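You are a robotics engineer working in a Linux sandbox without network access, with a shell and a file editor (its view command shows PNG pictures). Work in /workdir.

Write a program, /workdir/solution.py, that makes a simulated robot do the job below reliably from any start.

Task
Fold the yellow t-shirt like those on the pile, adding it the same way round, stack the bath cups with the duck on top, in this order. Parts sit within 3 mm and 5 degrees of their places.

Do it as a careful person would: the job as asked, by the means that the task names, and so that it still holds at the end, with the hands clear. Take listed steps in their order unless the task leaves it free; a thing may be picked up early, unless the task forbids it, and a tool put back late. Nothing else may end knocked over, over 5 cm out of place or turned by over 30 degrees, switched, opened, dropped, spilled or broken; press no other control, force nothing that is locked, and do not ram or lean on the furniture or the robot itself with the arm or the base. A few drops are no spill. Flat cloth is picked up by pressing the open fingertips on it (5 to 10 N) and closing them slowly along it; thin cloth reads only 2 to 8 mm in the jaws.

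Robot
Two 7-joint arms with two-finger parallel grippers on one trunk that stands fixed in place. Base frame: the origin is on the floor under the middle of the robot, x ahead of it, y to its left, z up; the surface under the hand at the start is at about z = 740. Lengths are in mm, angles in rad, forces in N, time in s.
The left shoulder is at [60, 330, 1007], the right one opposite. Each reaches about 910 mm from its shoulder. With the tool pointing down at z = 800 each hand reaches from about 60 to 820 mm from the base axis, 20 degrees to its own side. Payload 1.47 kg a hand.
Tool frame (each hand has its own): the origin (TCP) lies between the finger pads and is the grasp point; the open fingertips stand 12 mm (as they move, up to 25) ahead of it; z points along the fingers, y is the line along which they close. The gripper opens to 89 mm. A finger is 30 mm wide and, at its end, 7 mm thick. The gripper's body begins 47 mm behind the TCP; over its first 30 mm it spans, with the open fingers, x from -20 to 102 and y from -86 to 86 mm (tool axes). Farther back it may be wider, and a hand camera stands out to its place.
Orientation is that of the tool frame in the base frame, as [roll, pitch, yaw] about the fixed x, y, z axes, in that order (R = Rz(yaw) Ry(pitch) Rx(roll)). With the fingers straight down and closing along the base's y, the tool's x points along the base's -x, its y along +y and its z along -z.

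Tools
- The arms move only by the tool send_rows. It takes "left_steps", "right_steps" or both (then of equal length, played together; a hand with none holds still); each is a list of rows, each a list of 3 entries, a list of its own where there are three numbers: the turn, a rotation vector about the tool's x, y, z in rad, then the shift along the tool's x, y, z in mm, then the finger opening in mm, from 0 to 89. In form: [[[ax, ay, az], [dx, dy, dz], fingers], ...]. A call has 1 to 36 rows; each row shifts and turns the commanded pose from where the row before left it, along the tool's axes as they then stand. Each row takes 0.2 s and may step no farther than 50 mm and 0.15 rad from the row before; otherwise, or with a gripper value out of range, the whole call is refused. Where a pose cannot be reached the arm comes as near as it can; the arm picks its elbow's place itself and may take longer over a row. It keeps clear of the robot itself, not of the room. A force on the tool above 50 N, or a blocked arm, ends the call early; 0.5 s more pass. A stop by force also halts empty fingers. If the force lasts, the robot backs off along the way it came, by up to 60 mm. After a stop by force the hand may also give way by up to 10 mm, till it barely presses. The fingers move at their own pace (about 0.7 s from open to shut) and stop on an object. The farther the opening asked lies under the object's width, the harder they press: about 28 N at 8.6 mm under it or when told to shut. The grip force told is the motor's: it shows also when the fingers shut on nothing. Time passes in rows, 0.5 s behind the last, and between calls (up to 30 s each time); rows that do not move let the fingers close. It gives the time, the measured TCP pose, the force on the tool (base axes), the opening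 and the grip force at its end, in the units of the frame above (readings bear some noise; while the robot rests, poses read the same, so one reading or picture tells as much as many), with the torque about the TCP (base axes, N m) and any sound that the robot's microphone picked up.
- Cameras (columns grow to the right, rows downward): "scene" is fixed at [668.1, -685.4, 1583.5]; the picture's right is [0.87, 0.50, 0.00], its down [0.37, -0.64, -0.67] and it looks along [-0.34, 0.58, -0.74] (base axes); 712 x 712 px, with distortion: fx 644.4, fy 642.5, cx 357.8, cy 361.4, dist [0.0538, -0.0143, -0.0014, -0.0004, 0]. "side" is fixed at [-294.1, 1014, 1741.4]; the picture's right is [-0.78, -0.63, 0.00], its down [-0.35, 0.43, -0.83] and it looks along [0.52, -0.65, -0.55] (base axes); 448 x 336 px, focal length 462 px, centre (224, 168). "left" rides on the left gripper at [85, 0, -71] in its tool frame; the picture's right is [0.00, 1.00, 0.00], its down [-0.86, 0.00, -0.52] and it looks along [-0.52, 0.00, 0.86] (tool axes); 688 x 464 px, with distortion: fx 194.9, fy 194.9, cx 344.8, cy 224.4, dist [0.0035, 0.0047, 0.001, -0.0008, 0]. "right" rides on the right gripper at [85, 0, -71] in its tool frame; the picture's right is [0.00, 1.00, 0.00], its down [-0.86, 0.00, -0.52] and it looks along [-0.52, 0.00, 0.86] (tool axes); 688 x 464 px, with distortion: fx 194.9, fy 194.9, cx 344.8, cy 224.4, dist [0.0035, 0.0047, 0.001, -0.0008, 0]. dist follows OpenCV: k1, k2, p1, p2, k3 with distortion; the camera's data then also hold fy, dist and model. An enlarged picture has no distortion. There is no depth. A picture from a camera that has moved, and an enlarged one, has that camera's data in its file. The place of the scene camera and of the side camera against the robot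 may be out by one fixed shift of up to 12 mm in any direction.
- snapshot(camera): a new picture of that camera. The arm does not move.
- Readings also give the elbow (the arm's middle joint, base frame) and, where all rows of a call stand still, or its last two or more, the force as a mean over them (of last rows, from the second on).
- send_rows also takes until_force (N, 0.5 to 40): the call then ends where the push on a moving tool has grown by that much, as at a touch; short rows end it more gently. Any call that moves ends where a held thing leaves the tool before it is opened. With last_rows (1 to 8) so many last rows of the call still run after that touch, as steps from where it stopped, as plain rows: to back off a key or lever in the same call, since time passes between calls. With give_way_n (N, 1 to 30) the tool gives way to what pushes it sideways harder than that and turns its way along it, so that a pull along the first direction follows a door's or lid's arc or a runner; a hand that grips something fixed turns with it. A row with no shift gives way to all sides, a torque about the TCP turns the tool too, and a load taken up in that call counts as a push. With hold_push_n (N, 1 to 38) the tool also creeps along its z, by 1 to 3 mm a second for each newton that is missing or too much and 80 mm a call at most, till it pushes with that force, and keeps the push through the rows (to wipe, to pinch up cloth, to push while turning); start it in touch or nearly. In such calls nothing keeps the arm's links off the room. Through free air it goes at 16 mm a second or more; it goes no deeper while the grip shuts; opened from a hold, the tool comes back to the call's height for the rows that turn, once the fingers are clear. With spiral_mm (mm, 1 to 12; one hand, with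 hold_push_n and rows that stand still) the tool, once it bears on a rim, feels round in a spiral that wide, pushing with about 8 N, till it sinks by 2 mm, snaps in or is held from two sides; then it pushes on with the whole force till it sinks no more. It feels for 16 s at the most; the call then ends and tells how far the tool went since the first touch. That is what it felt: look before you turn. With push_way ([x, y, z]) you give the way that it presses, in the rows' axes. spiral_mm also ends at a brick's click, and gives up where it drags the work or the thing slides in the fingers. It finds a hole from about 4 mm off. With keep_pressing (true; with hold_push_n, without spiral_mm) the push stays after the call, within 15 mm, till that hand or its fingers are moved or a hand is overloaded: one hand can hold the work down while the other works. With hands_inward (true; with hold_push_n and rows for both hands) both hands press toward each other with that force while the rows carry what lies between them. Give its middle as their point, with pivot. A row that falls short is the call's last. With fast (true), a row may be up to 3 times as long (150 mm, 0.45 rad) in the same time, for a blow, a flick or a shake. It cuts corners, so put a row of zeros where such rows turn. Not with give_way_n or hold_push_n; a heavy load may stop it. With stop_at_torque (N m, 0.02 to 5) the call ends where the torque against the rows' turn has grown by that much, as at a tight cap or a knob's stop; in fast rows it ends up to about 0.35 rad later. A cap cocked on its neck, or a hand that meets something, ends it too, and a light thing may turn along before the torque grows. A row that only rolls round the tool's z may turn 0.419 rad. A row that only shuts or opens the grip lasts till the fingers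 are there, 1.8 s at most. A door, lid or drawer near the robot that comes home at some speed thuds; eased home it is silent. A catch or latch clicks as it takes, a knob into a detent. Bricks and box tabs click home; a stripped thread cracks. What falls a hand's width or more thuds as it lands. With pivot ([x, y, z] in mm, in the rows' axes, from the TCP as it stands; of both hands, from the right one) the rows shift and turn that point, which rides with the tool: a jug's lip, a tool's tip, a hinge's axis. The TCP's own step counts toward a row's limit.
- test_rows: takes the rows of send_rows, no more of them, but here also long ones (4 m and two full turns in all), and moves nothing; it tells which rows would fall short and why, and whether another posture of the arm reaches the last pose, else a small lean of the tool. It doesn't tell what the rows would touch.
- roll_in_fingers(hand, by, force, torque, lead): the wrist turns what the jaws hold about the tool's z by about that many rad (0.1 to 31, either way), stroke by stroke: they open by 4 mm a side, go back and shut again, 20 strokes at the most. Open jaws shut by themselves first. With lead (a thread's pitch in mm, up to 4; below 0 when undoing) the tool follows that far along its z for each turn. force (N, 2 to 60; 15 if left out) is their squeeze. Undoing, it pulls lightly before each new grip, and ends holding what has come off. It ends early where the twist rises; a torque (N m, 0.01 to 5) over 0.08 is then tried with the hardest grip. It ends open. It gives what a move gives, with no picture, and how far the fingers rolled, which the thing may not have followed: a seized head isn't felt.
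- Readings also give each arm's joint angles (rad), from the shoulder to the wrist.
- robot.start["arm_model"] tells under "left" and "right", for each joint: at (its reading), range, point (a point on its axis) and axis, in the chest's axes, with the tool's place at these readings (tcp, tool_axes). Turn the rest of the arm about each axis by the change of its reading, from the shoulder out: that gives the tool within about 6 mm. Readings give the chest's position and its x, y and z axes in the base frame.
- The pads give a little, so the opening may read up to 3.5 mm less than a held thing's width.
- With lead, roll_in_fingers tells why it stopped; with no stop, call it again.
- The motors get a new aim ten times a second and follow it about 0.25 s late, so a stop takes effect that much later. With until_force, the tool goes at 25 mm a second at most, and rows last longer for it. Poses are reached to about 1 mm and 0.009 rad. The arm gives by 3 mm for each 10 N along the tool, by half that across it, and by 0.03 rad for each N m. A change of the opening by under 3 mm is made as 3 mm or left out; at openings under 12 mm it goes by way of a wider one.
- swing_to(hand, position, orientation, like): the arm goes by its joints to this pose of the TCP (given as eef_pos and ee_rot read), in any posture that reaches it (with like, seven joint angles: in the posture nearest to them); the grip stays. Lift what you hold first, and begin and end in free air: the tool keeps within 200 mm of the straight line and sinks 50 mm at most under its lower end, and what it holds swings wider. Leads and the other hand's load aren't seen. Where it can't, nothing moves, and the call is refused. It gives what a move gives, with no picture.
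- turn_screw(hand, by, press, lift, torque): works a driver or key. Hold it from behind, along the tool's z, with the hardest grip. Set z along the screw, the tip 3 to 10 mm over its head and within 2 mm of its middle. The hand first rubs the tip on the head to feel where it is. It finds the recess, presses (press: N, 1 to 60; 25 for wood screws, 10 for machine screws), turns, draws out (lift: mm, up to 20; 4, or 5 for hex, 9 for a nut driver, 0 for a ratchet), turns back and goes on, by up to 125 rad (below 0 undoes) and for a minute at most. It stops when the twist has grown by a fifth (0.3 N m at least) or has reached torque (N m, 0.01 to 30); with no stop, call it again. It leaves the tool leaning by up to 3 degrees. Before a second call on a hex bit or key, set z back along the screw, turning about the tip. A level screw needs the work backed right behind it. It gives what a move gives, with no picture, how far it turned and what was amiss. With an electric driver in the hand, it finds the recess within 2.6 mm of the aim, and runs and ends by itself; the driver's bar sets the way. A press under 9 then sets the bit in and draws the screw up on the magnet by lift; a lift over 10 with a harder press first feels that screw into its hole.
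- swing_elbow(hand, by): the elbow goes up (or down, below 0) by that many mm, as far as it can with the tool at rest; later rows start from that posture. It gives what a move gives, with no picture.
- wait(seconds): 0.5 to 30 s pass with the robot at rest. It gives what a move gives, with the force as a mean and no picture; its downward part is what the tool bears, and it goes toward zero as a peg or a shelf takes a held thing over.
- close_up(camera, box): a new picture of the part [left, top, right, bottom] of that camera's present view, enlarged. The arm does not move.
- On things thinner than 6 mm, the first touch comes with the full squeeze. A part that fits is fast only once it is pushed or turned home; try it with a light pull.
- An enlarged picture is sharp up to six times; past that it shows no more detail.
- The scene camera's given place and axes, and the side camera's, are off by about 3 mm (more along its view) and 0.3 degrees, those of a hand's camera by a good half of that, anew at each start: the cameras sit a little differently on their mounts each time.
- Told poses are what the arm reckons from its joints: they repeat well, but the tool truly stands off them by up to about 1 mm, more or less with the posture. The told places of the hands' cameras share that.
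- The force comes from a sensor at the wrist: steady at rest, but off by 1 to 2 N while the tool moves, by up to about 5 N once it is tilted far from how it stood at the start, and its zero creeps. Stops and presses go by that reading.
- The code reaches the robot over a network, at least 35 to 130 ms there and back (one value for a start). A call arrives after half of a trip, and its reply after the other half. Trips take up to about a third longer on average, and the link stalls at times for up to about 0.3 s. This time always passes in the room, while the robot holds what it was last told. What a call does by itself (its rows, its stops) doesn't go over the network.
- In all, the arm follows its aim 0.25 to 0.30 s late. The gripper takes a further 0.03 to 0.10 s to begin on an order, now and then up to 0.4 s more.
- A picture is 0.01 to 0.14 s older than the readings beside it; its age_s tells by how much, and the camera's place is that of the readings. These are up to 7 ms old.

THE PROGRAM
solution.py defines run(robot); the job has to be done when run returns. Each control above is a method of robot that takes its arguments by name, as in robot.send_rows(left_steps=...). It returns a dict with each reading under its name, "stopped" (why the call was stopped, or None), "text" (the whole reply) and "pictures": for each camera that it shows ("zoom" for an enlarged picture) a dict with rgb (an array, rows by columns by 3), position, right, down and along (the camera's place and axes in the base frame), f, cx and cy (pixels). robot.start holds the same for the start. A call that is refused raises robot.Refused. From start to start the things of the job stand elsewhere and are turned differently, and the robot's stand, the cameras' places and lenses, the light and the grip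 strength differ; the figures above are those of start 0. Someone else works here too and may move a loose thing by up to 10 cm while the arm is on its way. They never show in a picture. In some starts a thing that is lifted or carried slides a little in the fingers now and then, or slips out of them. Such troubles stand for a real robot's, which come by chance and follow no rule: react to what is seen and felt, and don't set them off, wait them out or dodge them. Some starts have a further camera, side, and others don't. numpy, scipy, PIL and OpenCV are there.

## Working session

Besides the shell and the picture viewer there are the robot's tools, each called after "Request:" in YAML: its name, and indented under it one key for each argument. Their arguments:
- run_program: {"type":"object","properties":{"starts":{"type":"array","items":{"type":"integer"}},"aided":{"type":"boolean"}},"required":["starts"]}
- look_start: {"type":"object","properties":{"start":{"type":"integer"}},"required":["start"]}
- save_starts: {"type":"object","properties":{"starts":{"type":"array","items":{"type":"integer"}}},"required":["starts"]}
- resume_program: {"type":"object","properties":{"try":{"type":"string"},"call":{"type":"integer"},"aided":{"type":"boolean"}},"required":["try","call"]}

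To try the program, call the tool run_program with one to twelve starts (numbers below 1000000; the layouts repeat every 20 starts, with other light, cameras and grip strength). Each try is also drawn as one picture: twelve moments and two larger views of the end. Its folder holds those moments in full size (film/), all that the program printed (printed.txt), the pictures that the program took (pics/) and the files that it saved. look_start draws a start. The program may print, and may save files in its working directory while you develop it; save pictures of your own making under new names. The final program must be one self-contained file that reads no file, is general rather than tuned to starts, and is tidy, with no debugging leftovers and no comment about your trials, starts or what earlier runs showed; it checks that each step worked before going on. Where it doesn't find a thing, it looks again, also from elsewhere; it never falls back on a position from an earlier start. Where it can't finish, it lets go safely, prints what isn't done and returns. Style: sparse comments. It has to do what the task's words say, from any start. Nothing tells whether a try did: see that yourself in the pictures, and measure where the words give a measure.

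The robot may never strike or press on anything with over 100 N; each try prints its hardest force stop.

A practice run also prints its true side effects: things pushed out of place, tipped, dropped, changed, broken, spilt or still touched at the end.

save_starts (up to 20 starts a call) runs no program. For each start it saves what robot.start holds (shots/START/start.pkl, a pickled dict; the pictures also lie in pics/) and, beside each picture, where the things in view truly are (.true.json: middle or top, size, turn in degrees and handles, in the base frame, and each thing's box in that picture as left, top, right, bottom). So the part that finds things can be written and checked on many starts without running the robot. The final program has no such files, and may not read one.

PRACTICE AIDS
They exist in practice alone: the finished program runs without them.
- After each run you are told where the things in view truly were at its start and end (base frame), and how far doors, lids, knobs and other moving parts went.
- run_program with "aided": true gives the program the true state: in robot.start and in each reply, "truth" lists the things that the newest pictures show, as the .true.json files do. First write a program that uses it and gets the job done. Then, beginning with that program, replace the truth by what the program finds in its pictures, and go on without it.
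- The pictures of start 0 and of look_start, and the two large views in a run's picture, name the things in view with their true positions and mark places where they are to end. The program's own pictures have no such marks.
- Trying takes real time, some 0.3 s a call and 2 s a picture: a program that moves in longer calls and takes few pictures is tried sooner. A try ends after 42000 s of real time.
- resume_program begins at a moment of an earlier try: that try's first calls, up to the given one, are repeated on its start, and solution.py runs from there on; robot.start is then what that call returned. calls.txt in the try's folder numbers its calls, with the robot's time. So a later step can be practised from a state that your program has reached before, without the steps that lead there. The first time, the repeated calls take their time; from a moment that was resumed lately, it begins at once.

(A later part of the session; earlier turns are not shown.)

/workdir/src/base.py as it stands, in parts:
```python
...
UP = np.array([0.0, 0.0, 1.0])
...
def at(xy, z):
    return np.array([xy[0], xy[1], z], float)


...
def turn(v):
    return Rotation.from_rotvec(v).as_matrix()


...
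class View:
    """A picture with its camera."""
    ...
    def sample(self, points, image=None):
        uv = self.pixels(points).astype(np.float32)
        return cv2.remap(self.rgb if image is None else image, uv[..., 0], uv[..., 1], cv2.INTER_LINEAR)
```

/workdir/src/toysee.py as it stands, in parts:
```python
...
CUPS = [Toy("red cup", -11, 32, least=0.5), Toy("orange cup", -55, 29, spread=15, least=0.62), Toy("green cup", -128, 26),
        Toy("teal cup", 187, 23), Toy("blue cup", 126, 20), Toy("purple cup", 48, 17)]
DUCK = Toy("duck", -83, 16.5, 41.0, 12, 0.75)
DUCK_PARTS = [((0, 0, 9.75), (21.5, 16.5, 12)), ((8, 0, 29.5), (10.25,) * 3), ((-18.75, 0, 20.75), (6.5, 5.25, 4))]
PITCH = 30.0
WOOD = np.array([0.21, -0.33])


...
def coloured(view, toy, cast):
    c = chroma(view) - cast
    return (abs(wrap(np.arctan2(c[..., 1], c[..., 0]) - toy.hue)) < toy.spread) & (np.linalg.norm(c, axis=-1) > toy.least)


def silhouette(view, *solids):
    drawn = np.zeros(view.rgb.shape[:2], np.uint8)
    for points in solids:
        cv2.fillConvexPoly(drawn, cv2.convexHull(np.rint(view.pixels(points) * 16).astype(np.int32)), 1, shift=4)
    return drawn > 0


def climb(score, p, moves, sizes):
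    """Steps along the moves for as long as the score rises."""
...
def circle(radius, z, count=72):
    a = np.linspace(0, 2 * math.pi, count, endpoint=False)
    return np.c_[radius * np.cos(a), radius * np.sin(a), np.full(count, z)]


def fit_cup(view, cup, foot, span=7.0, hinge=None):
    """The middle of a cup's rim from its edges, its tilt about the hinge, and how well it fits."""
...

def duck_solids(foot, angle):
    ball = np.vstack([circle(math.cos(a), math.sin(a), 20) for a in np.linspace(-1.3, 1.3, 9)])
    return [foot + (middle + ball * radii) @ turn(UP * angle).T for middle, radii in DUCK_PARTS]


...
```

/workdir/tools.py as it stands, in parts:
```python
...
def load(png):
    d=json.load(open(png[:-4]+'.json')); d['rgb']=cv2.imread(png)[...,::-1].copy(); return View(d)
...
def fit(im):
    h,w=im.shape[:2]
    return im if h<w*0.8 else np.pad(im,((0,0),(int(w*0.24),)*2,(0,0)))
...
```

View /workdir/v/a.jpg

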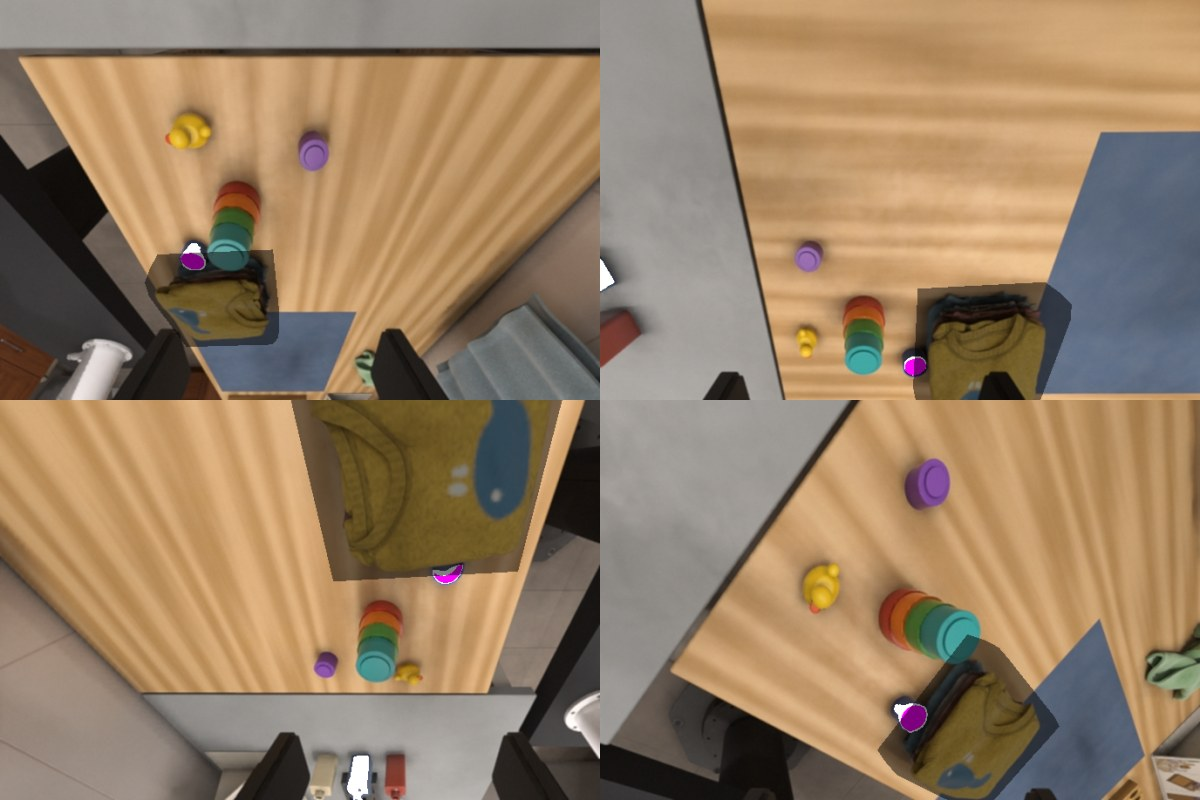

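```bash
cd /workdir && cp src/toysee.py src/toysee_034.py && cp src/toys.py src/toys_034.py && python3 - <<'EOF'
s=open('src/toysee.py').read()
a=s.index("def duck_solids")
s=s[:a]+'''def solids(toy, foot, angle, roll):
    """The toy's convex parts, resting over foot after a roll about its own length."""
    if toy is DUCK:
        ball = np.vstack([circle(math.cos(a), math.sin(a), 20) for a in np.linspace(-1.3, 1.3, 9)])
        parts = [middle + ball * radii for middle, radii in DUCK_PARTS]
    else:
        parts = [np.vstack([circle(toy.radius - less, z, 36) for z in (0, top)]) for less, top in ((0, 30), (6, 33))]
    turned = [(part - MIDDLE * UP) @ (turn(UP * angle) @ turn([roll, 0, 0])).T for part in parts]
    rest = np.vstack(parts)[:, 2].min() - np.vstack(turned)[:, 2].min()
    return [foot + rest * UP + part for part in turned]


def fit_shape(view, toy, cast, foot, rolls=(0,), free=(0, 1, 3)):
    """Place, heading and roll of a toy from the outline of its colour, and how well they fit."""
    seen = coloured(view, toy, cast) & silhouette(view, *(circle(toy.radius + 30, z) + foot for z in (0, 30, 60)))
    clear = seen | (view.rgb.max(-1) > 0.4 * np.median(view.rgb[seen].max(-1) if seen.any() else 0))
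    moves = np.diag([1, 1, 1, 0.04, 0.04])[list(free)]

    def score(p):
        drawn = silhouette(view, *solids(toy, p[:3], *p[3:])) & clear
        return np.count_nonzero(drawn & seen) / max(np.count_nonzero(drawn | seen), 1)

    starts = [[*foot, a, roll] for roll in rolls for a in np.arange(0, 2 * math.pi if roll or toy is DUCK else 0.1, math.pi / 4)]
    rough = max((climb(score, p, moves, (6, 3)) for p in starts), key=lambda f: f[0])[1]
    best, p = climb(score, rough, moves, (2, 1, 0.4, 0.2))
    return p[:3], p[3], p[4], best
'''
s=s.replace("PITCH = 30.0\n","PITCH = 30.0\nMIDDLE = 16.0\n")
open('src/toysee.py','w').write(s)
EOF
cat > /tmp/s.py <<'EOF'
import sys,time; sys.path.insert(0,'/workdir')
from tools import *
from contextlib import suppress
for n in ('arms','see','toysee'): exec(open(f'/workdir/src/{n}.py').read())
T={t.name:t for t in CUPS+[DUCK]}
rng=np.random.default_rng(0)
for f in sorted(glob.glob('/workdir/runs/035*/drops.pkl')):
    for name,t,rgb,o,ax,K,cast in pickle.load(open(f,'rb')):
        v=View(dict(rgb=rgb,position=o,right=ax[0],down=ax[1],along=ax[2],f=K[0,0],fy=K[1,1],cx=K[0,2],cy=K[1,2]))
        toy=T[name]; foot=at(np.array(t['centre'][:2])+rng.uniform(-6,6,2),740)
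        t0=time.time()
        m=fit_cup(v,toy,foot,14) if toy is not DUCK else (foot,0,0)
        a=fit_shape(v,toy,cast,foot); b=fit_shape(v,toy,cast,foot,(2.0,-2.0) if toy is DUCK else (math.pi/2,))
        print(f"{name[:5]:5} {t['tilt']:3} edge {m[2]:.2f} z{m[0][2]-740:3.0f} stand {a[3]:.2f} {(a[0][:2]-t['centre'][:2]).round()} lie {b[3]:.2f} {(b[0][:2]-t['centre'][:2]).round()} {math.degrees(b[1])%360:.0f} {time.time()-t0:.1f}s")
EOF
python3 /tmp/s.py
```

```text
teal  180 edge 1.74 z -2 stand 0.92 [-2. -0.] lie 0.89 [2. 1.] 113 0.4s
teal  180 edge 1.74 z -2 stand 0.92 [-3. -2.] lie 0.89 [0. 3.] 168 0.4s
blue   91 edge 1.25 z  0 stand 0.35 [-9. -5.] lie 0.39 [-8. -2.] 194 0.4s
blue   91 edge 1.15 z -5 stand 0.63 [-9. -3.] lie 0.70 [-5. -1.] 200 0.4s
orang   0 edge 1.98 z -0 stand 0.99 [-0. -0.] lie 0.86 [10. -3.] 66 0.4s
orang   0 edge 2.02 z -0 stand 0.98 [-0.  0.] lie 0.87 [10. -3.] 70 0.4s
teal  180 edge 1.46 z  0 stand 0.91 [4. 4.] lie 0.90 [2. 2.] 99 0.4s
teal  180 edge 1.58 z -1 stand 0.85 [-2. -5.] lie 0.87 [-1. -2.] 287 0.4s
blue  180 edge 1.57 z  0 stand 0.63 [ -5. -23.] lie 0.70 [ -5. -16.] 234 0.4s
teal    0 edge 2.36 z -0 stand 0.83 [ 1. -3.] lie 0.86 [ 1. -1.] 331 0.4s
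teal    0 edge 2.36 z -0 stand 0.81 [ 0. -4.] lie 0.84 [ 1. -2.] 321 0.4s
blue   91 edge 1.18 z  6 stand 0.73 [-11.  -4.] lie 0.83 [-10.  -3.] 29 0.4s
blue   91 edge 1.22 z -4 stand 0.84 [2. 1.] lie 0.87 [-0.  1.] 29 0.4s
purpl  91 edge 1.48 z  2 stand 0.83 [-0. -0.] lie 0.98 [-0. -0.] 321 0.4s
purpl  91 edge 1.45 z  2 stand 0.83 [ 0. -0.] lie 0.98 [-0.  0.] 321 0.4s
orang   0 edge 1.98 z  3 stand 0.97 [-1. -3.] lie 0.87 [ 8. -7.] 69 0.4s
orang   0 edge 1.99 z  3 stand 0.73 [-2. -1.] lie 0.75 [  2. -10.] 71 0.4s
green 142 edge 1.19 z  4 stand 0.85 [-4. -3.] lie 0.89 [ 0. -3.] 262 0.4s
green 142 edge 1.17 z  3 stand 0.85 [-4. -3.] lie 0.89 [ 3. -4.] 84 0.4s
teal  180 edge 1.38 z  2 stand 0.89 [-2. -4.] lie 0.90 [-1. -3.] 264 0.4s
teal  180 edge 1.38 z  3 stand 0.89 [-2. -4.] lie 0.90 [ 1. -3.] 80 0.5s
teal   91 edge 1.18 z  4 stand 0.80 [-2.  5.] lie 0.90 [0. 1.] 174 0.4s
teal   91 edge 1.18 z  6 stand 0.79 [3. 4.] lie 0.92 [-1.  1.] 172 0.5s
purpl   0 edge 2.16 z -1 stand 0.79 [ 1. -1.] lie 0.84 [-2.  0.] 341 0.4s
purpl   0 edge 2.14 z -1 stand 0.79 [ 1. -1.] lie 0.82 [-2. -2.] 187 0.7s
duck    0 edge 0.00 z  0 stand 0.97 [ 1. -1.] lie 0.76 [ 0. -3.] 357 0.9s
duck    0 edge 0.00 z  0 stand 0.97 [ 1. -0.] lie 0.79 [-0. -2.] 16 0.8s
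```

```bash
cd /workdir && python3 - <<'EOF'
s=open('src/toysee_034.py').read()
a=s.index("def duck_solids")
s=s[:a]+'''def attitude(angle, roll):
    return turn(UP * angle) @ turn([roll, 0, 0])


def cup_edges(cup, eye):
    """The edges that show from the eye and the ways across them, about the cup's middle in its own axes."""
    r, out = cup.radius, circle(1, 0, 40)
    facing = out @ eye > r
    rings = [(r, -MIDDLE, facing | (eye[2] < -MIDDLE)), (r - 2, -MIDDLE, np.full(40, eye[2] < -MIDDLE)),
             (r, 13.5, facing | (eye[2] > 13.5)), (r - 6.5, MIDDLE, (facing & (eye[2] > 0)) | (eye[2] > MIDDLE))]
    flanks = np.repeat(out[facing != np.roll(facing, 1)], 6, 0)
    heights = np.resize(np.linspace(-13, 11, 6), (len(flanks), 1))
    points = np.vstack([radius * out[seen] + z * UP for radius, z, seen in rings] + [r * flanks + heights * UP])
    across = np.cross(np.vstack([np.cross(out[seen], UP) for _, _, seen in rings] + [0 * flanks + UP]), eye - points)
    return points, across / np.linalg.norm(across, axis=1, keepdims=True)


def fit_fallen_cup(view, cup, foot):
    """The middle, heading and roll of a cup that may lie any way, and how well they fit."""
    tone, scale = np.sqrt(view.rgb.astype(np.float32)), view.K[0, 0] / np.linalg.norm(view.origin - foot)
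    images = {width: cv2.GaussianBlur(tone, (0, 0), max(0.9, 0.7 * width * scale)) for width in (1.5, 0.7, 0.3)}

    def score(p, width):
        R = attitude(*p[3:])
        points, across = cup_edges(cup, (view.origin - p[:3]) @ R)
        outer, inner = view.sample(np.array([points + width * across, points - width * across]) @ R.T + p[:3], images[width])
        return np.sqrt(np.linalg.norm(outer - inner, axis=-1) + 0.05).mean()

    ways = [(0, 0), (0, math.pi)] + [(a, roll) for a in np.arange(0, 6.2, math.pi / 8) for roll in (math.pi / 2, 2.4)]
    steps, moves, fits = np.arange(-12, 13, 3), np.diag([1, 1, 1, 0.04, 0.04]), []
    for angle, roll in ways:
        z = MIDDLE * abs(math.cos(roll)) + cup.radius * math.sin(roll)
        p = max((np.r_[foot + (i, j, z), angle, roll] for i in steps for j in steps), key=lambda p: score(p, 1.5))
        p = climb(lambda p: score(p, 0.7), p, moves, (2, 1))[1]
        fits.append(climb(lambda p: score(p, 0.3), p, moves, (0.5, 0.25)))
    best, p = max(fits, key=lambda f: f[0])
    return p[:3], p[3], p[4], best / np.mean([score(p + 3 * m, 0.3) for m in (*moves[:2], *-moves[:2])])


def duck_solids(foot, angle, roll):
    ball = np.vstack([circle(math.cos(a), math.sin(a), 20) for a in np.linspace(-1.3, 1.3, 9)])
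    parts = [(middle + ball * radii - 12 * UP) @ attitude(angle, roll).T for middle, radii in DUCK_PARTS]
    return [foot + part - (np.vstack(parts)[:, 2].min() + 1.8) * UP for part in parts]


def fit_duck(view, cast, foot, free=(0, 1, 3), rolls=(0,)):
    """The place under the duck's middle, its heading and roll, and how well they fit."""
    seen = coloured(view, DUCK, cast) & silhouette(view, circle(45, 0) + foot, circle(45, 45) + foot)
    clear = seen | (view.rgb.max(-1) > 0.4 * np.median(view.rgb[seen][:, 0] if seen.any() else 0))
    moves = np.diag([1, 1, 1, 0.04, 0.04])[list(free)]

    def score(p):
        drawn = silhouette(view, *duck_solids(p[:3], *p[3:])) & clear
        return np.count_nonzero(drawn & seen) / max(np.count_nonzero(drawn | seen), 1)

    starts = [[*foot, a, roll] for a in np.arange(0, 6.2, math.pi / 4) for roll in rolls]
    rough = max((climb(score, p, moves, (6, 3)) for p in starts), key=lambda f: f[0])[1]
    best, p = climb(score, rough, moves, (2, 1, 0.4, 0.2))
    return p[:3], p[3], p[4], best
'''
s=s.replace("PITCH = 30.0\n","PITCH = 30.0\nMIDDLE = 16.5\n")
open('src/toysee.py','w').write(s)
EOF
cat > /tmp/s.py <<'EOF'
import sys,time; sys.path.insert(0,'/workdir')
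from tools import *
from contextlib import suppress
for n in ('arms','see','toysee'): exec(open(f'/workdir/src/{n}.py').read())
T={t.name:t for t in CUPS+[DUCK]}
rng=np.random.default_rng(0)
for f in sorted(glob.glob('/workdir/runs/035*/drops.pkl')):
    for name,t,rgb,o,ax,K,cast in pickle.load(open(f,'rb')):
        v=View(dict(rgb=rgb,position=o,right=ax[0],down=ax[1],along=ax[2],f=K[0,0],fy=K[1,1],cx=K[0,2],cy=K[1,2]))
        toy=T[name]; foot=at(np.array(t['centre'][:2])+rng.uniform(-9,9,2),740)
        t0=time.time()
        b=fit_fallen_cup(v,toy,foot) if toy is not DUCK else fit_duck(v,cast,foot,rolls=(0,2,-2))
        print(f"{name[:5]:5} {t['tilt']:3} fit {b[3]:.2f} {(b[0]-t['centre']).round()} {math.degrees(b[1])%360:.0f} roll {math.degrees(b[2]):.0f} {time.time()-t0:.1f}s")
EOF
python3 /tmp/s.py
```

```text
teal  180 fit 1.96 [ 4. -0.  8.] 31 roll 178 2.9s
teal  180 fit 1.69 [0. 3. 5.] 231 roll 175 2.6s
blue   91 fit 1.74 [-0.  1.  4.] 205 roll 95 2.5s
blue   91 fit 1.26 [  7.  -4. -12.] 182 roll 90 2.4s
orang   0 fit 1.85 [ 0. -1.  2.] 11 roll -1 2.4s
orang   0 fit 2.10 [-0.  0.  0.] 7 roll -1 2.1s
teal  180 fit 2.11 [1. 1. 2.] 356 roll 182 2.3s
teal  180 fit 2.24 [1. 1. 3.] 2 roll 180 2.2s
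blue  180 fit 2.16 [1. 1. 2.] 7 roll 180 2.3s
teal    0 fit 2.30 [ 0. -1. -1.] 357 roll 1 2.3s
teal    0 fit 2.35 [-0. -1. -0.] 9 roll 1 2.5s
blue   91 fit 1.84 [-3. -0.  1.] 297 roll 92 2.6s
blue   91 fit 2.24 [0. 1. 0.] 117 roll 92 2.8s
purpl  91 fit 2.46 [-1. -0. -2.] 320 roll 92 2.8s
purpl  91 fit 2.23 [-0. -0. -0.] 319 roll 90 2.6s
orang   0 fit 2.08 [-1. -3.  3.] 348 roll 0 2.4s
orang   0 fit 2.03 [-2. -1.  2.] 349 roll 0 2.5s
green 142 fit 1.95 [ 2. -2.  5.] 249 roll 143 2.8s
green 142 fit 2.03 [ 2. -2.  5.] 253 roll 142 2.9s
teal  180 fit 1.92 [ 4. -1.  6.] 27 roll 178 2.6s
teal  180 fit 1.98 [ 3. -1.  5.] 8 roll 179 2.6s
teal   91 fit 1.70 [ 1. -0. -2.] 351 roll 91 2.6s
teal   91 fit 1.70 [-0.  1. -2.] 353 roll 95 2.6s
purpl   0 fit 1.41 [7. 8. 2.] 182 roll 89 2.7s
purpl   0 fit 1.66 [8. 3. 6.] 207 roll 82 2.6s
duck    0 fit 0.97 [  1.  -1. -20.] 172 roll 0 0.7s
duck    0 fit 0.97 [  1.   0. -20.] 176 roll 0 0.8s
```

```bash
cd /workdir && cat mk.sh && wc -l src/*.py && cat src/toys.py
```

```text
#!/bin/bash
# mk.sh part... -> solution.py
cd /workdir; : > solution.py
for p in "$@"; do cat src/$p.py >> solution.py; done
python3 -m py_compile solution.py
   147 src/arms.py
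    90 src/base.py
    88 src/dbg.py
    49 src/drop.py
     6 src/e.py
    18 src/e_spread.py
    11 src/e_whole.py
    29 src/f.py
    20 src/main.py
   260 src/see.py
   468 src/shirt.py
   464 src/shirt_032.py
   469 src/shirt_033.py
   213 src/shirt_old.py
   222 src/toys.py
   222 src/toys_034.py
   149 src/toysee.py
   107 src/toysee_034.py
    75 src/x.py
  3107 total


TOY_AREA = np.array([(300, -110), (860, 300)])
LOOKOUTS = [pose((560, 200, 1000), 1.5 * math.pi, (0, -0.3)), pose((640, 130, 1040), math.pi),
            pose((470, 60, 1010), 0.5 * math.pi, (0, 0.2)), pose((400, 200, 1000), 1.25 * math.pi, (0.3, -0.3))]
HOLD = 8.0
CAMERA_BIAS = 0.7


def hand_clearance(points, s):
    """The least distance from points to the hand, taken as a few boxes behind its fingertips."""
    half = s[6] / 2
    boxes = np.array([((-15, -half - 12, -35), (15, half + 12, 0)), ((-18, -half - 30, -72), (18, half + 30, -35)),
                      ((-22, -57 - half * 0.66, -110), (22, 57 + half * 0.66, -72)), ((0, -30, -140), (108, 30, -68)),
                      ((-64, -45, -260), (64, 45, -102))])
    local = ((points - s[:3]) @ frame(s[3], s[4:6]))[:, None]
    out = np.maximum(boxes[:, 0] - local, local - boxes[:, 1])
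    return (np.linalg.norm(np.maximum(out, 0), axis=-1) + np.minimum(out.max(-1), 0)).min()


class Stacker:
    """Stacks the cups by size on the largest, with the duck on top."""

    def __init__(self, arms, pile):
        self.arms, self.pile = arms, pile
        self.cast, self.places, self.tower, self.axis = 0, {}, None, None
        self.level = 1
        self.taken_from = None
        self.random = np.random.default_rng(2)

    def top(self):
        return TABLE + PITCH * self.level + 3

    def travel(self, goal, z=0):
        A = self.arms
        z = max(z or PILE_TOP + 75, self.top() + (26 if self.taken_from is not None else 55))
        over = goal.copy()
        over[2] = max(z, goal[2])
        A.go("left", to(at(A.tip("left"), max(z, A.tip("left")[2]))), over, goal)
        if not A.arrived:
            raise Trouble("the left hand did not get there: %s" % (A.state["stopped"] or "out of reach"))

    def spot(self, view, toy, z, hidden):
        """Where the toy's colour lies at that height, if anywhere."""
        plan = Plan(view, *TOY_AREA, z, 2.0)
        seen = view.sample(plan.grid, (coloured(view, toy, self.cast) & ~hidden).astype(np.float32))
        disc = cv2.getStructuringElement(cv2.MORPH_ELLIPSE, (int(toy.radius + 3) | 1,) * 2).astype(np.float32)
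        share = cv2.GaussianBlur(cv2.filter2D(seen, -1, disc / disc.sum(), borderType=cv2.BORDER_CONSTANT), (0, 0), 2)
        return plan.points(share > share.max() - 0.04).mean(0) if share.max() > 0.42 else None

    def survey(self, wanted, first):
        """Finds the tower and the loose toys, looking from one place after another."""
        self.places = {}
        for i in range(len(LOOKOUTS)):
            self.travel(np.r_[LOOKOUTS[(first + i) % len(LOOKOUTS)][:6], 89])
            view = self.arms.look("left", square(TOY_AREA.mean(0), np.ptp(TOY_AREA, axis=0) / 2, TABLE))
            wood = view.sample(Plan(view, (330, 60), (800, 260), TABLE, 10).grid, chroma(view)).reshape(-1, 2)
            self.cast = np.median(wood[wood.any(1)], 0) - WOOD
            hidden = silhouette(view, self.pile.solid())
            for toy in CUPS[self.level - 1:] + [DUCK]:
                xy = self.spot(view, toy, self.top() - 15 if toy is CUPS[self.level - 1] else TABLE + 17, hidden)
                if xy is not None:
                    self.places.setdefault(toy, xy)
            trace("survey", {t.name: p for t, p in self.places.items()})
            if len(self.places) == len(CUPS) - self.level + 2:
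                break
        for toy in (CUPS[self.level - 1], wanted):
            if toy not in self.places:
                raise Trouble("the %s is not in view" % toy.name)
        seen = self.places.pop(CUPS[self.level - 1])
        if self.tower is None or np.linalg.norm(seen - self.tower) > 24:
            self.tower = seen

    def obstacles(self, toy, foot):
        tower = [circle(cup.radius, TABLE + PITCH * i + z, 16) + at(self.tower, 0)
                 for i, cup in enumerate(CUPS[:self.level]) for z in (15, 33)]
        others = [circle(t.radius + (6 if t is DUCK else 2), TABLE + z, 16) + at(xy, 0)
                  for t, xy in self.places.items() if t is not toy for z in (15, t.height)]
        return np.vstack([self.pile.solid(), *others, *(tower if foot[2] < TABLE + 15 else [])])

    def grasp(self, toy, foot, facing=None, luck=0):
        """The pose for taking the toy that keeps best clear of everything else."""
        points, found = self.obstacles(toy, foot), []
        for off in np.arange(-2.5, 2.51, 0.125):
            yaw = comfortable("left", foot) + off
            askew = 0 if facing is None else abs(wrap(yaw - facing, math.pi))
            for lean in (0, 0.15, 0.3, 0.45, 0.6, 0.8, -0.15, -0.3):
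                s = pose(foot + HOLD * UP, yaw, -lean * heading(yaw), 2 * toy.radius + 16 + 10 * askew)
                if askew < 0.65 and np.allclose(within_reach("left", s), s):
                    room = min(hand_clearance(points, s), 15)
                    found.append((room - 9 * abs(lean) - 0.8 * abs(off) - 14 * askew + luck * self.random.random(), room, s))
        if not found or max(found, key=lambda f: f[0])[1] < -3:
            raise Trouble("there is no room to take the %s" % toy.name)
        trace("grasp", max(found, key=lambda f: f[0]))
        return max(found, key=lambda f: f[0])[2]

    def measure(self, toy, foot, held=False, span=14):
        """The middle of the toy's underside near that place, and the duck's heading or a held cup's tilt."""
        A = self.arms
        for wider in (0, 13):
            view = A.look("left", np.vstack([circle(toy.radius + 14 + wider, z) + foot for z in (-5, toy.height + 3)]))
            if toy is DUCK:
                free = np.diag([1, 1, 1, 0.04])[[0, 1, 2, 3] if held else [0, 1, 3]]
                found, angle, match = fit_duck(view, self.cast, foot, None, free)
            else:
                found, angle, match = fit_cup(view, toy, foot, (10 if held else span) + wider, A.rot("left")[:, 1] if held else None)
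            trace("measure", toy.name, held, found.round(1).astype(str), angle, match)
            if match > (0.72 if toy is DUCK else 1.8):
                return found, angle
        raise Trouble("the %s is not as expected" % toy.name)

    def check_hold(self, toy):
        A = self.arms
        if A.state["left_grasp_force"] < 3 or abs(A.opening("left") - 2 * toy.radius - 1) > 4.5:
            self.taken_from = None
            raise Trouble("the %s is not in the fingers" % toy.name)

    def pick(self, toy, foot, luck):
        A, level = self.arms, foot[2]
        s = self.grasp(toy, foot, None, luck)
        self.travel(s + np.r_[0, 0, toy.height + 20, np.zeros(4)])
        foot, angle = self.measure(toy, foot)
        if toy is DUCK:
            s = self.grasp(toy, at(foot, level), angle, luck)
            self.travel(s + np.r_[0, 0, toy.height + 20, np.zeros(4)])
            foot, angle = self.measure(toy, foot)
        A.go("left", to(at(foot, level + toy.height + 8)))
        A.go("left", to(at(foot, level + max(HOLD, 3 + 15 * math.sin(np.linalg.norm(s[4:6]))))), until_force=5)
        if A.state["stopped"]:
            raise Trouble("something is under the fingers")
        A.grip(2 * toy.radius - 6, "left", rows=2)
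        self.taken_from = A.pose("left")
        self.check_hold(toy)

    def place(self, toy):
        """Sets the held toy on the tower; returns where it is if it does not sit right."""
        A, under = self.arms, CUPS[self.level - 1]
        start = A.pose("left")
        yaw = comfortable("left", self.tower) - 0.5
        lean = start[4:6] @ heading(start[3]) * heading(yaw)
        hover = self.tower + 64 * heading(yaw)
        low = self.pile.gap(np.linspace(start[:2], hover, 12)).min() > 50
        for offsets in ([(0, 0), (1.3, 0), (-1.3, 0)], [(0, 0), (0, 1.3), (0, -1.3)], [(0, 0), (2.2, 0), (-2.2, 0)]):
            self.travel(to(at(hover, self.top() + 28), yaw, lean), TABLE + 62 if low else 0)
            self.check_hold(toy)
            base, _ = self.measure(under, at(self.tower, self.top() - 33))
            self.tower, error = base[:2], base[2] - (self.top() - 33)
            if abs(error) > 12:
                raise Trouble("the tower is not as it was")
            foot, angle = self.measure(toy, A.tip("left") + (error - HOLD) * UP, held=True)
            if toy is not DUCK and abs(angle) > 0.07:
                raise Trouble("the %s has turned in the fingers" % toy.name)
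            if self.axis is None or np.linalg.norm(self.axis - self.tower) > 5:
                self.axis = self.tower
            seat = base + (33 if toy is DUCK else PITCH) * UP
            back = self.axis - self.tower
            back = unit(back) * min(np.linalg.norm(back), 1.5 if toy is DUCK else 0.8)
            goal = A.tip("left") + seat - foot + at(back - CAMERA_BIAS * heading(yaw), 0)
            for offset in offsets:
                aim = goal + at(Frame((0, 0), heading(yaw))(*offset[::-1]), 0)
                A.go("left", to(at(aim, max(A.tip("left")[2], aim[2] + 8))), to(aim + 8 * UP), speed=30)
                A.go("left", to(aim - (7 if toy is DUCK else 4) * UP), until_force=4, speed=3)
                self.check_hold(toy)
                trace("seat", A.tip("left") - goal, A.state["stopped"] is not None)
                if A.tip("left")[2] < goal[2] + (1.3 if toy is not DUCK else 5):
                    return self.release(toy, seat)
                A.go("left", to(A.tip("left") + 8 * UP))
        raise Trouble("the %s does not go on" % toy.name)

    def release(self, toy, seat):
        A = self.arms
        A.grip(2 * toy.radius + 18, "left", rows=2)
        self.taken_from = None
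        A.go("left", to(A.tip("left") + (toy.height + 20) * UP), speed=30)
        foot, _ = self.measure(toy, seat, span=7)
        trace("off", foot - seat)
        if np.linalg.norm((foot - seat)[:2]) > 2.5 or foot[2] - seat[2] > 1.6:
            return at(foot, self.top() - (0 if toy is DUCK else 3))
        return None

    def let_go(self):
        """Puts a held toy back on the table where it was found, and opens the hand."""
        A = self.arms
        if self.taken_from is not None:
            s = self.taken_from.copy()
            if s[2] > TABLE + 20:
                s[:2] = self.free_place()
                s[2] = TABLE + HOLD
            try:
                self.travel(s + np.r_[0, 0, 45, np.zeros(4)])
                A.go("left", to(s[:3] - 3 * UP), until_force=4)
            except Trouble:
                pass
            self.taken_from = None
        A.grip(min(89, max(A.jaws["left"], A.opening("left") + 16)), "left", rows=2)

    def free_place(self):
        spots = np.array([(x, y) for x in range(370, 660, 20) for y in range(60, 230, 20)], float)
        room = [self.pile.gap(spots) + 30, np.linalg.norm(spots - self.tower, axis=1) - 40]
        return spots[np.argmax(np.min(room + [np.linalg.norm(spots - xy, axis=1) for xy in self.places.values()], 0))]

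    def add(self, toy):
        astray, last = None, None
        for attempt in range(7):
            try:
                if astray is None:
                    self.survey(toy, attempt // 2)
                self.pick(toy, at(self.places[toy], TABLE) if astray is None else astray, 2.0 * attempt)
                astray = self.place(toy)
                if astray is None:
                    return
            except Trouble as trouble:
                trace("trouble", trouble)
                astray, last = None, trouble
                self.let_go()
        raise Trouble("the %s is not on the tower (%s)" % (toy.name, last or "it does not sit right"))

    def build(self):
        for cup in CUPS[1:]:
            self.add(cup)
            self.level += 1
        self.add(DUCK)
```

```bash
cd /workdir && cat src/toysee.py
```

```text
class Toy:
    def __init__(self, name, hue, radius, height=33.0, spread=20, least=0.3):
        self.name, self.radius, self.height = name, radius, height
        self.hue, self.spread, self.least = math.radians(hue), math.radians(spread), least


CUPS = [Toy("red cup", -11, 32, least=0.5), Toy("orange cup", -55, 29, spread=15, least=0.62), Toy("green cup", -128, 26),
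        Toy("teal cup", 187, 23), Toy("blue cup", 126, 20), Toy("purple cup", 48, 17)]
DUCK = Toy("duck", -83, 16.5, 41.0, 12, 0.75)
DUCK_PARTS = [((0, 0, 9.75), (21.5, 16.5, 12)), ((8, 0, 29.5), (10.25,) * 3), ((-18.75, 0, 20.75), (6.5, 5.25, 4))]
PITCH = 30.0
MIDDLE = 16.5
WOOD = np.array([0.21, -0.33])


def chroma(view):
    log = np.log(cv2.GaussianBlur(view.rgb.astype(np.float32), (0, 0), 1.0) + 4)
    return log[..., ::2] - log[..., 1:2]


def coloured(view, toy, cast):
    c = chroma(view) - cast
    return (abs(wrap(np.arctan2(c[..., 1], c[..., 0]) - toy.hue)) < toy.spread) & (np.linalg.norm(c, axis=-1) > toy.least)


def silhouette(view, *solids):
    drawn = np.zeros(view.rgb.shape[:2], np.uint8)
    for points in solids:
        cv2.fillConvexPoly(drawn, cv2.convexHull(np.rint(view.pixels(points) * 16).astype(np.int32)), 1, shift=4)
    return drawn > 0


def climb(score, p, moves, sizes):
    """Steps along the moves for as long as the score rises."""
    p = np.array(p, float)
    best = score(p)
    for size in sizes:
        for _ in range(10):
            before = best
            for move in np.vstack([moves, -moves]) * size:
                value = score(p + move)
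                if value > best:
                    p, best = p + move, value
            if best == before:
                break
    return best, p


def circle(radius, z, count=72):
    a = np.linspace(0, 2 * math.pi, count, endpoint=False)
    return np.c_[radius * np.cos(a), radius * np.sin(a), np.full(count, z)]


def fit_cup(view, cup, foot, span=7.0, hinge=None):
    """The middle of a cup's rim from its edges, its tilt about the hinge, and how well it fits."""
    r, eye = cup.radius, view.origin - foot
    rings = [circle(r, 0), circle(r, 29.6), circle(r - 5.4, 30), circle(r - 6.6, 33)]
    rings[0] = rings[0][rings[0] @ eye > r * (r + 12)]
    rings[2:] = [ring[ring @ (eye * (1, 1, 0)) > r * (r - 55)] for ring in rings[2:]]
    points = np.vstack(rings)
    normals = points * (1, 1, 0) / np.linalg.norm(points[:, :2], axis=1, keepdims=True)
    ray = unit(eye - PITCH * UP)
    side = unit(np.cross(ray, view.axes[1]))
    moves = np.c_[np.array([side, np.cross(ray, side), 3 * ray]), np.zeros(3)]
    tone, scale = np.sqrt(view.rgb.astype(np.float32)), view.K[0, 0] / np.linalg.norm(eye)

    def scorer(width):
        image = cv2.GaussianBlur(tone, (0, 0), max(0.9, 0.7 * width * scale))
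        pairs = np.array([points + width * normals, points - width * normals]) - 20 * UP

        def score(p):
            tilted = pairs if hinge is None else pairs @ turn(hinge * p[3]).T
            outer, inner = view.sample(tilted + 20 * UP + p[:3], image)
            return np.sqrt(np.linalg.norm(outer - inner, axis=-1) + 0.05).mean()
        return score

    coarse, fine, steps = scorer(0.6), scorer(0.25), np.arange(-span, span + 0.1, 0.8)
    grid = [np.r_[foot, 0] + (i, j, k) @ moves for i in (steps if hinge is None else (-1.6, 0, 1.6)) for j in steps
            for k in ((0,) if hinge is None else (-2, -1, 0, 1, 2, 3))]
    if hinge is not None:
        moves = np.vstack([moves, [0, 0, 0, 0.04]])
    starts = sorted(grid, key=coarse)[-6:]
    best, p = max((climb(fine, climb(coarse, s, moves, (0.6, 0.3))[1], moves, (0.3, 0.15, 0.06)) for s in starts), key=lambda f: f[0])
    beside = np.mean([fine(p + 2.5 * m) for m in (*moves[:2], *-moves[:2])])
    middle = p[:3] + 20 * UP
    return middle - 20 * (UP if hinge is None else turn(hinge * p[3]) @ UP), p[3], best / beside


def attitude(angle, roll):
    return turn(UP * angle) @ turn([roll, 0, 0])


def cup_edges(cup, eye):
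    """The edges that show from the eye and the ways across them, about the cup's middle in its own axes."""
    r, out = cup.radius, circle(1, 0, 40)
    facing = out @ eye > r
    rings = [(r, -MIDDLE, facing | (eye[2] < -MIDDLE)), (r - 2, -MIDDLE, np.full(40, eye[2] < -MIDDLE)),
             (r, 13.5, facing | (eye[2] > 13.5)), (r - 6.5, MIDDLE, (facing & (eye[2] > 0)) | (eye[2] > MIDDLE))]
    flanks = np.repeat(out[facing != np.roll(facing, 1)], 6, 0)
    heights = np.resize(np.linspace(-13, 11, 6), (len(flanks), 1))
    points = np.vstack([radius * out[seen] + z * UP for radius, z, seen in rings] + [r * flanks + heights * UP])
    across = np.cross(np.vstack([np.cross(out[seen], UP) for _, _, seen in rings] + [0 * flanks + UP]), eye - points)
    return points, across / np.linalg.norm(across, axis=1, keepdims=True)


def fit_fallen_cup(view, cup, foot):
    """The middle, heading and roll of a cup that may lie any way, and how well they fit."""
    tone, scale = np.sqrt(view.rgb.astype(np.float32)), view.K[0, 0] / np.linalg.norm(view.origin - foot)
    images = {width: cv2.GaussianBlur(tone, (0, 0), max(0.9, 0.7 * width * scale)) for width in (1.5, 0.7, 0.3)}

    def score(p, width):
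        R = attitude(*p[3:])
        points, across = cup_edges(cup, (view.origin - p[:3]) @ R)
        outer, inner = view.sample(np.array([points + width * across, points - width * across]) @ R.T + p[:3], images[width])
        return np.sqrt(np.linalg.norm(outer - inner, axis=-1) + 0.05).mean()

    ways = [(0, 0), (0, math.pi)] + [(a, roll) for a in np.arange(0, 6.2, math.pi / 8) for roll in (math.pi / 2, 2.4)]
    steps, moves, fits = np.arange(-12, 13, 3), np.diag([1, 1, 1, 0.04, 0.04]), []
    for angle, roll in ways:
        z = MIDDLE * abs(math.cos(roll)) + cup.radius * math.sin(roll)
        p = max((np.r_[foot + (i, j, z), angle, roll] for i in steps for j in steps), key=lambda p: score(p, 1.5))
        p = climb(lambda p: score(p, 0.7), p, moves, (2, 1))[1]
        fits.append(climb(lambda p: score(p, 0.3), p, moves, (0.5, 0.25)))
    best, p = max(fits, key=lambda f: f[0])
    return p[:3], p[3], p[4], best / np.mean([score(p + 3 * m, 0.3) for m in (*moves[:2], *-moves[:2])])


def duck_solids(foot, angle, roll):
    ball = np.vstack([circle(math.cos(a), math.sin(a), 20) for a in np.linspace(-1.3, 1.3, 9)])
    parts = [(middle + ball * radii - 12 * UP) @ attitude(angle, roll).T for middle, radii in DUCK_PARTS]
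    return [foot + part - (np.vstack(parts)[:, 2].min() + 1.8) * UP for part in parts]


def fit_duck(view, cast, foot, free=(0, 1, 3), rolls=(0,)):
    """The place under the duck's middle, its heading and roll, and how well they fit."""
    seen = coloured(view, DUCK, cast) & silhouette(view, circle(45, 0) + foot, circle(45, 45) + foot)
    clear = seen | (view.rgb.max(-1) > 0.4 * np.median(view.rgb[seen][:, 0] if seen.any() else 0))
    moves = np.diag([1, 1, 1, 0.04, 0.04])[list(free)]

    def score(p):
        drawn = silhouette(view, *duck_solids(p[:3], *p[3:])) & clear
        return np.count_nonzero(drawn & seen) / max(np.count_nonzero(drawn | seen), 1)

    starts = [[*foot, a, roll] for a in np.arange(0, 6.2, math.pi / 4) for roll in rolls]
    rough = max((climb(score, p, moves, (6, 3)) for p in starts), key=lambda f: f[0])[1]
    best, p = climb(score, rough, moves, (2, 1, 0.4, 0.2))
    return p[:3], p[3], p[4], best
```

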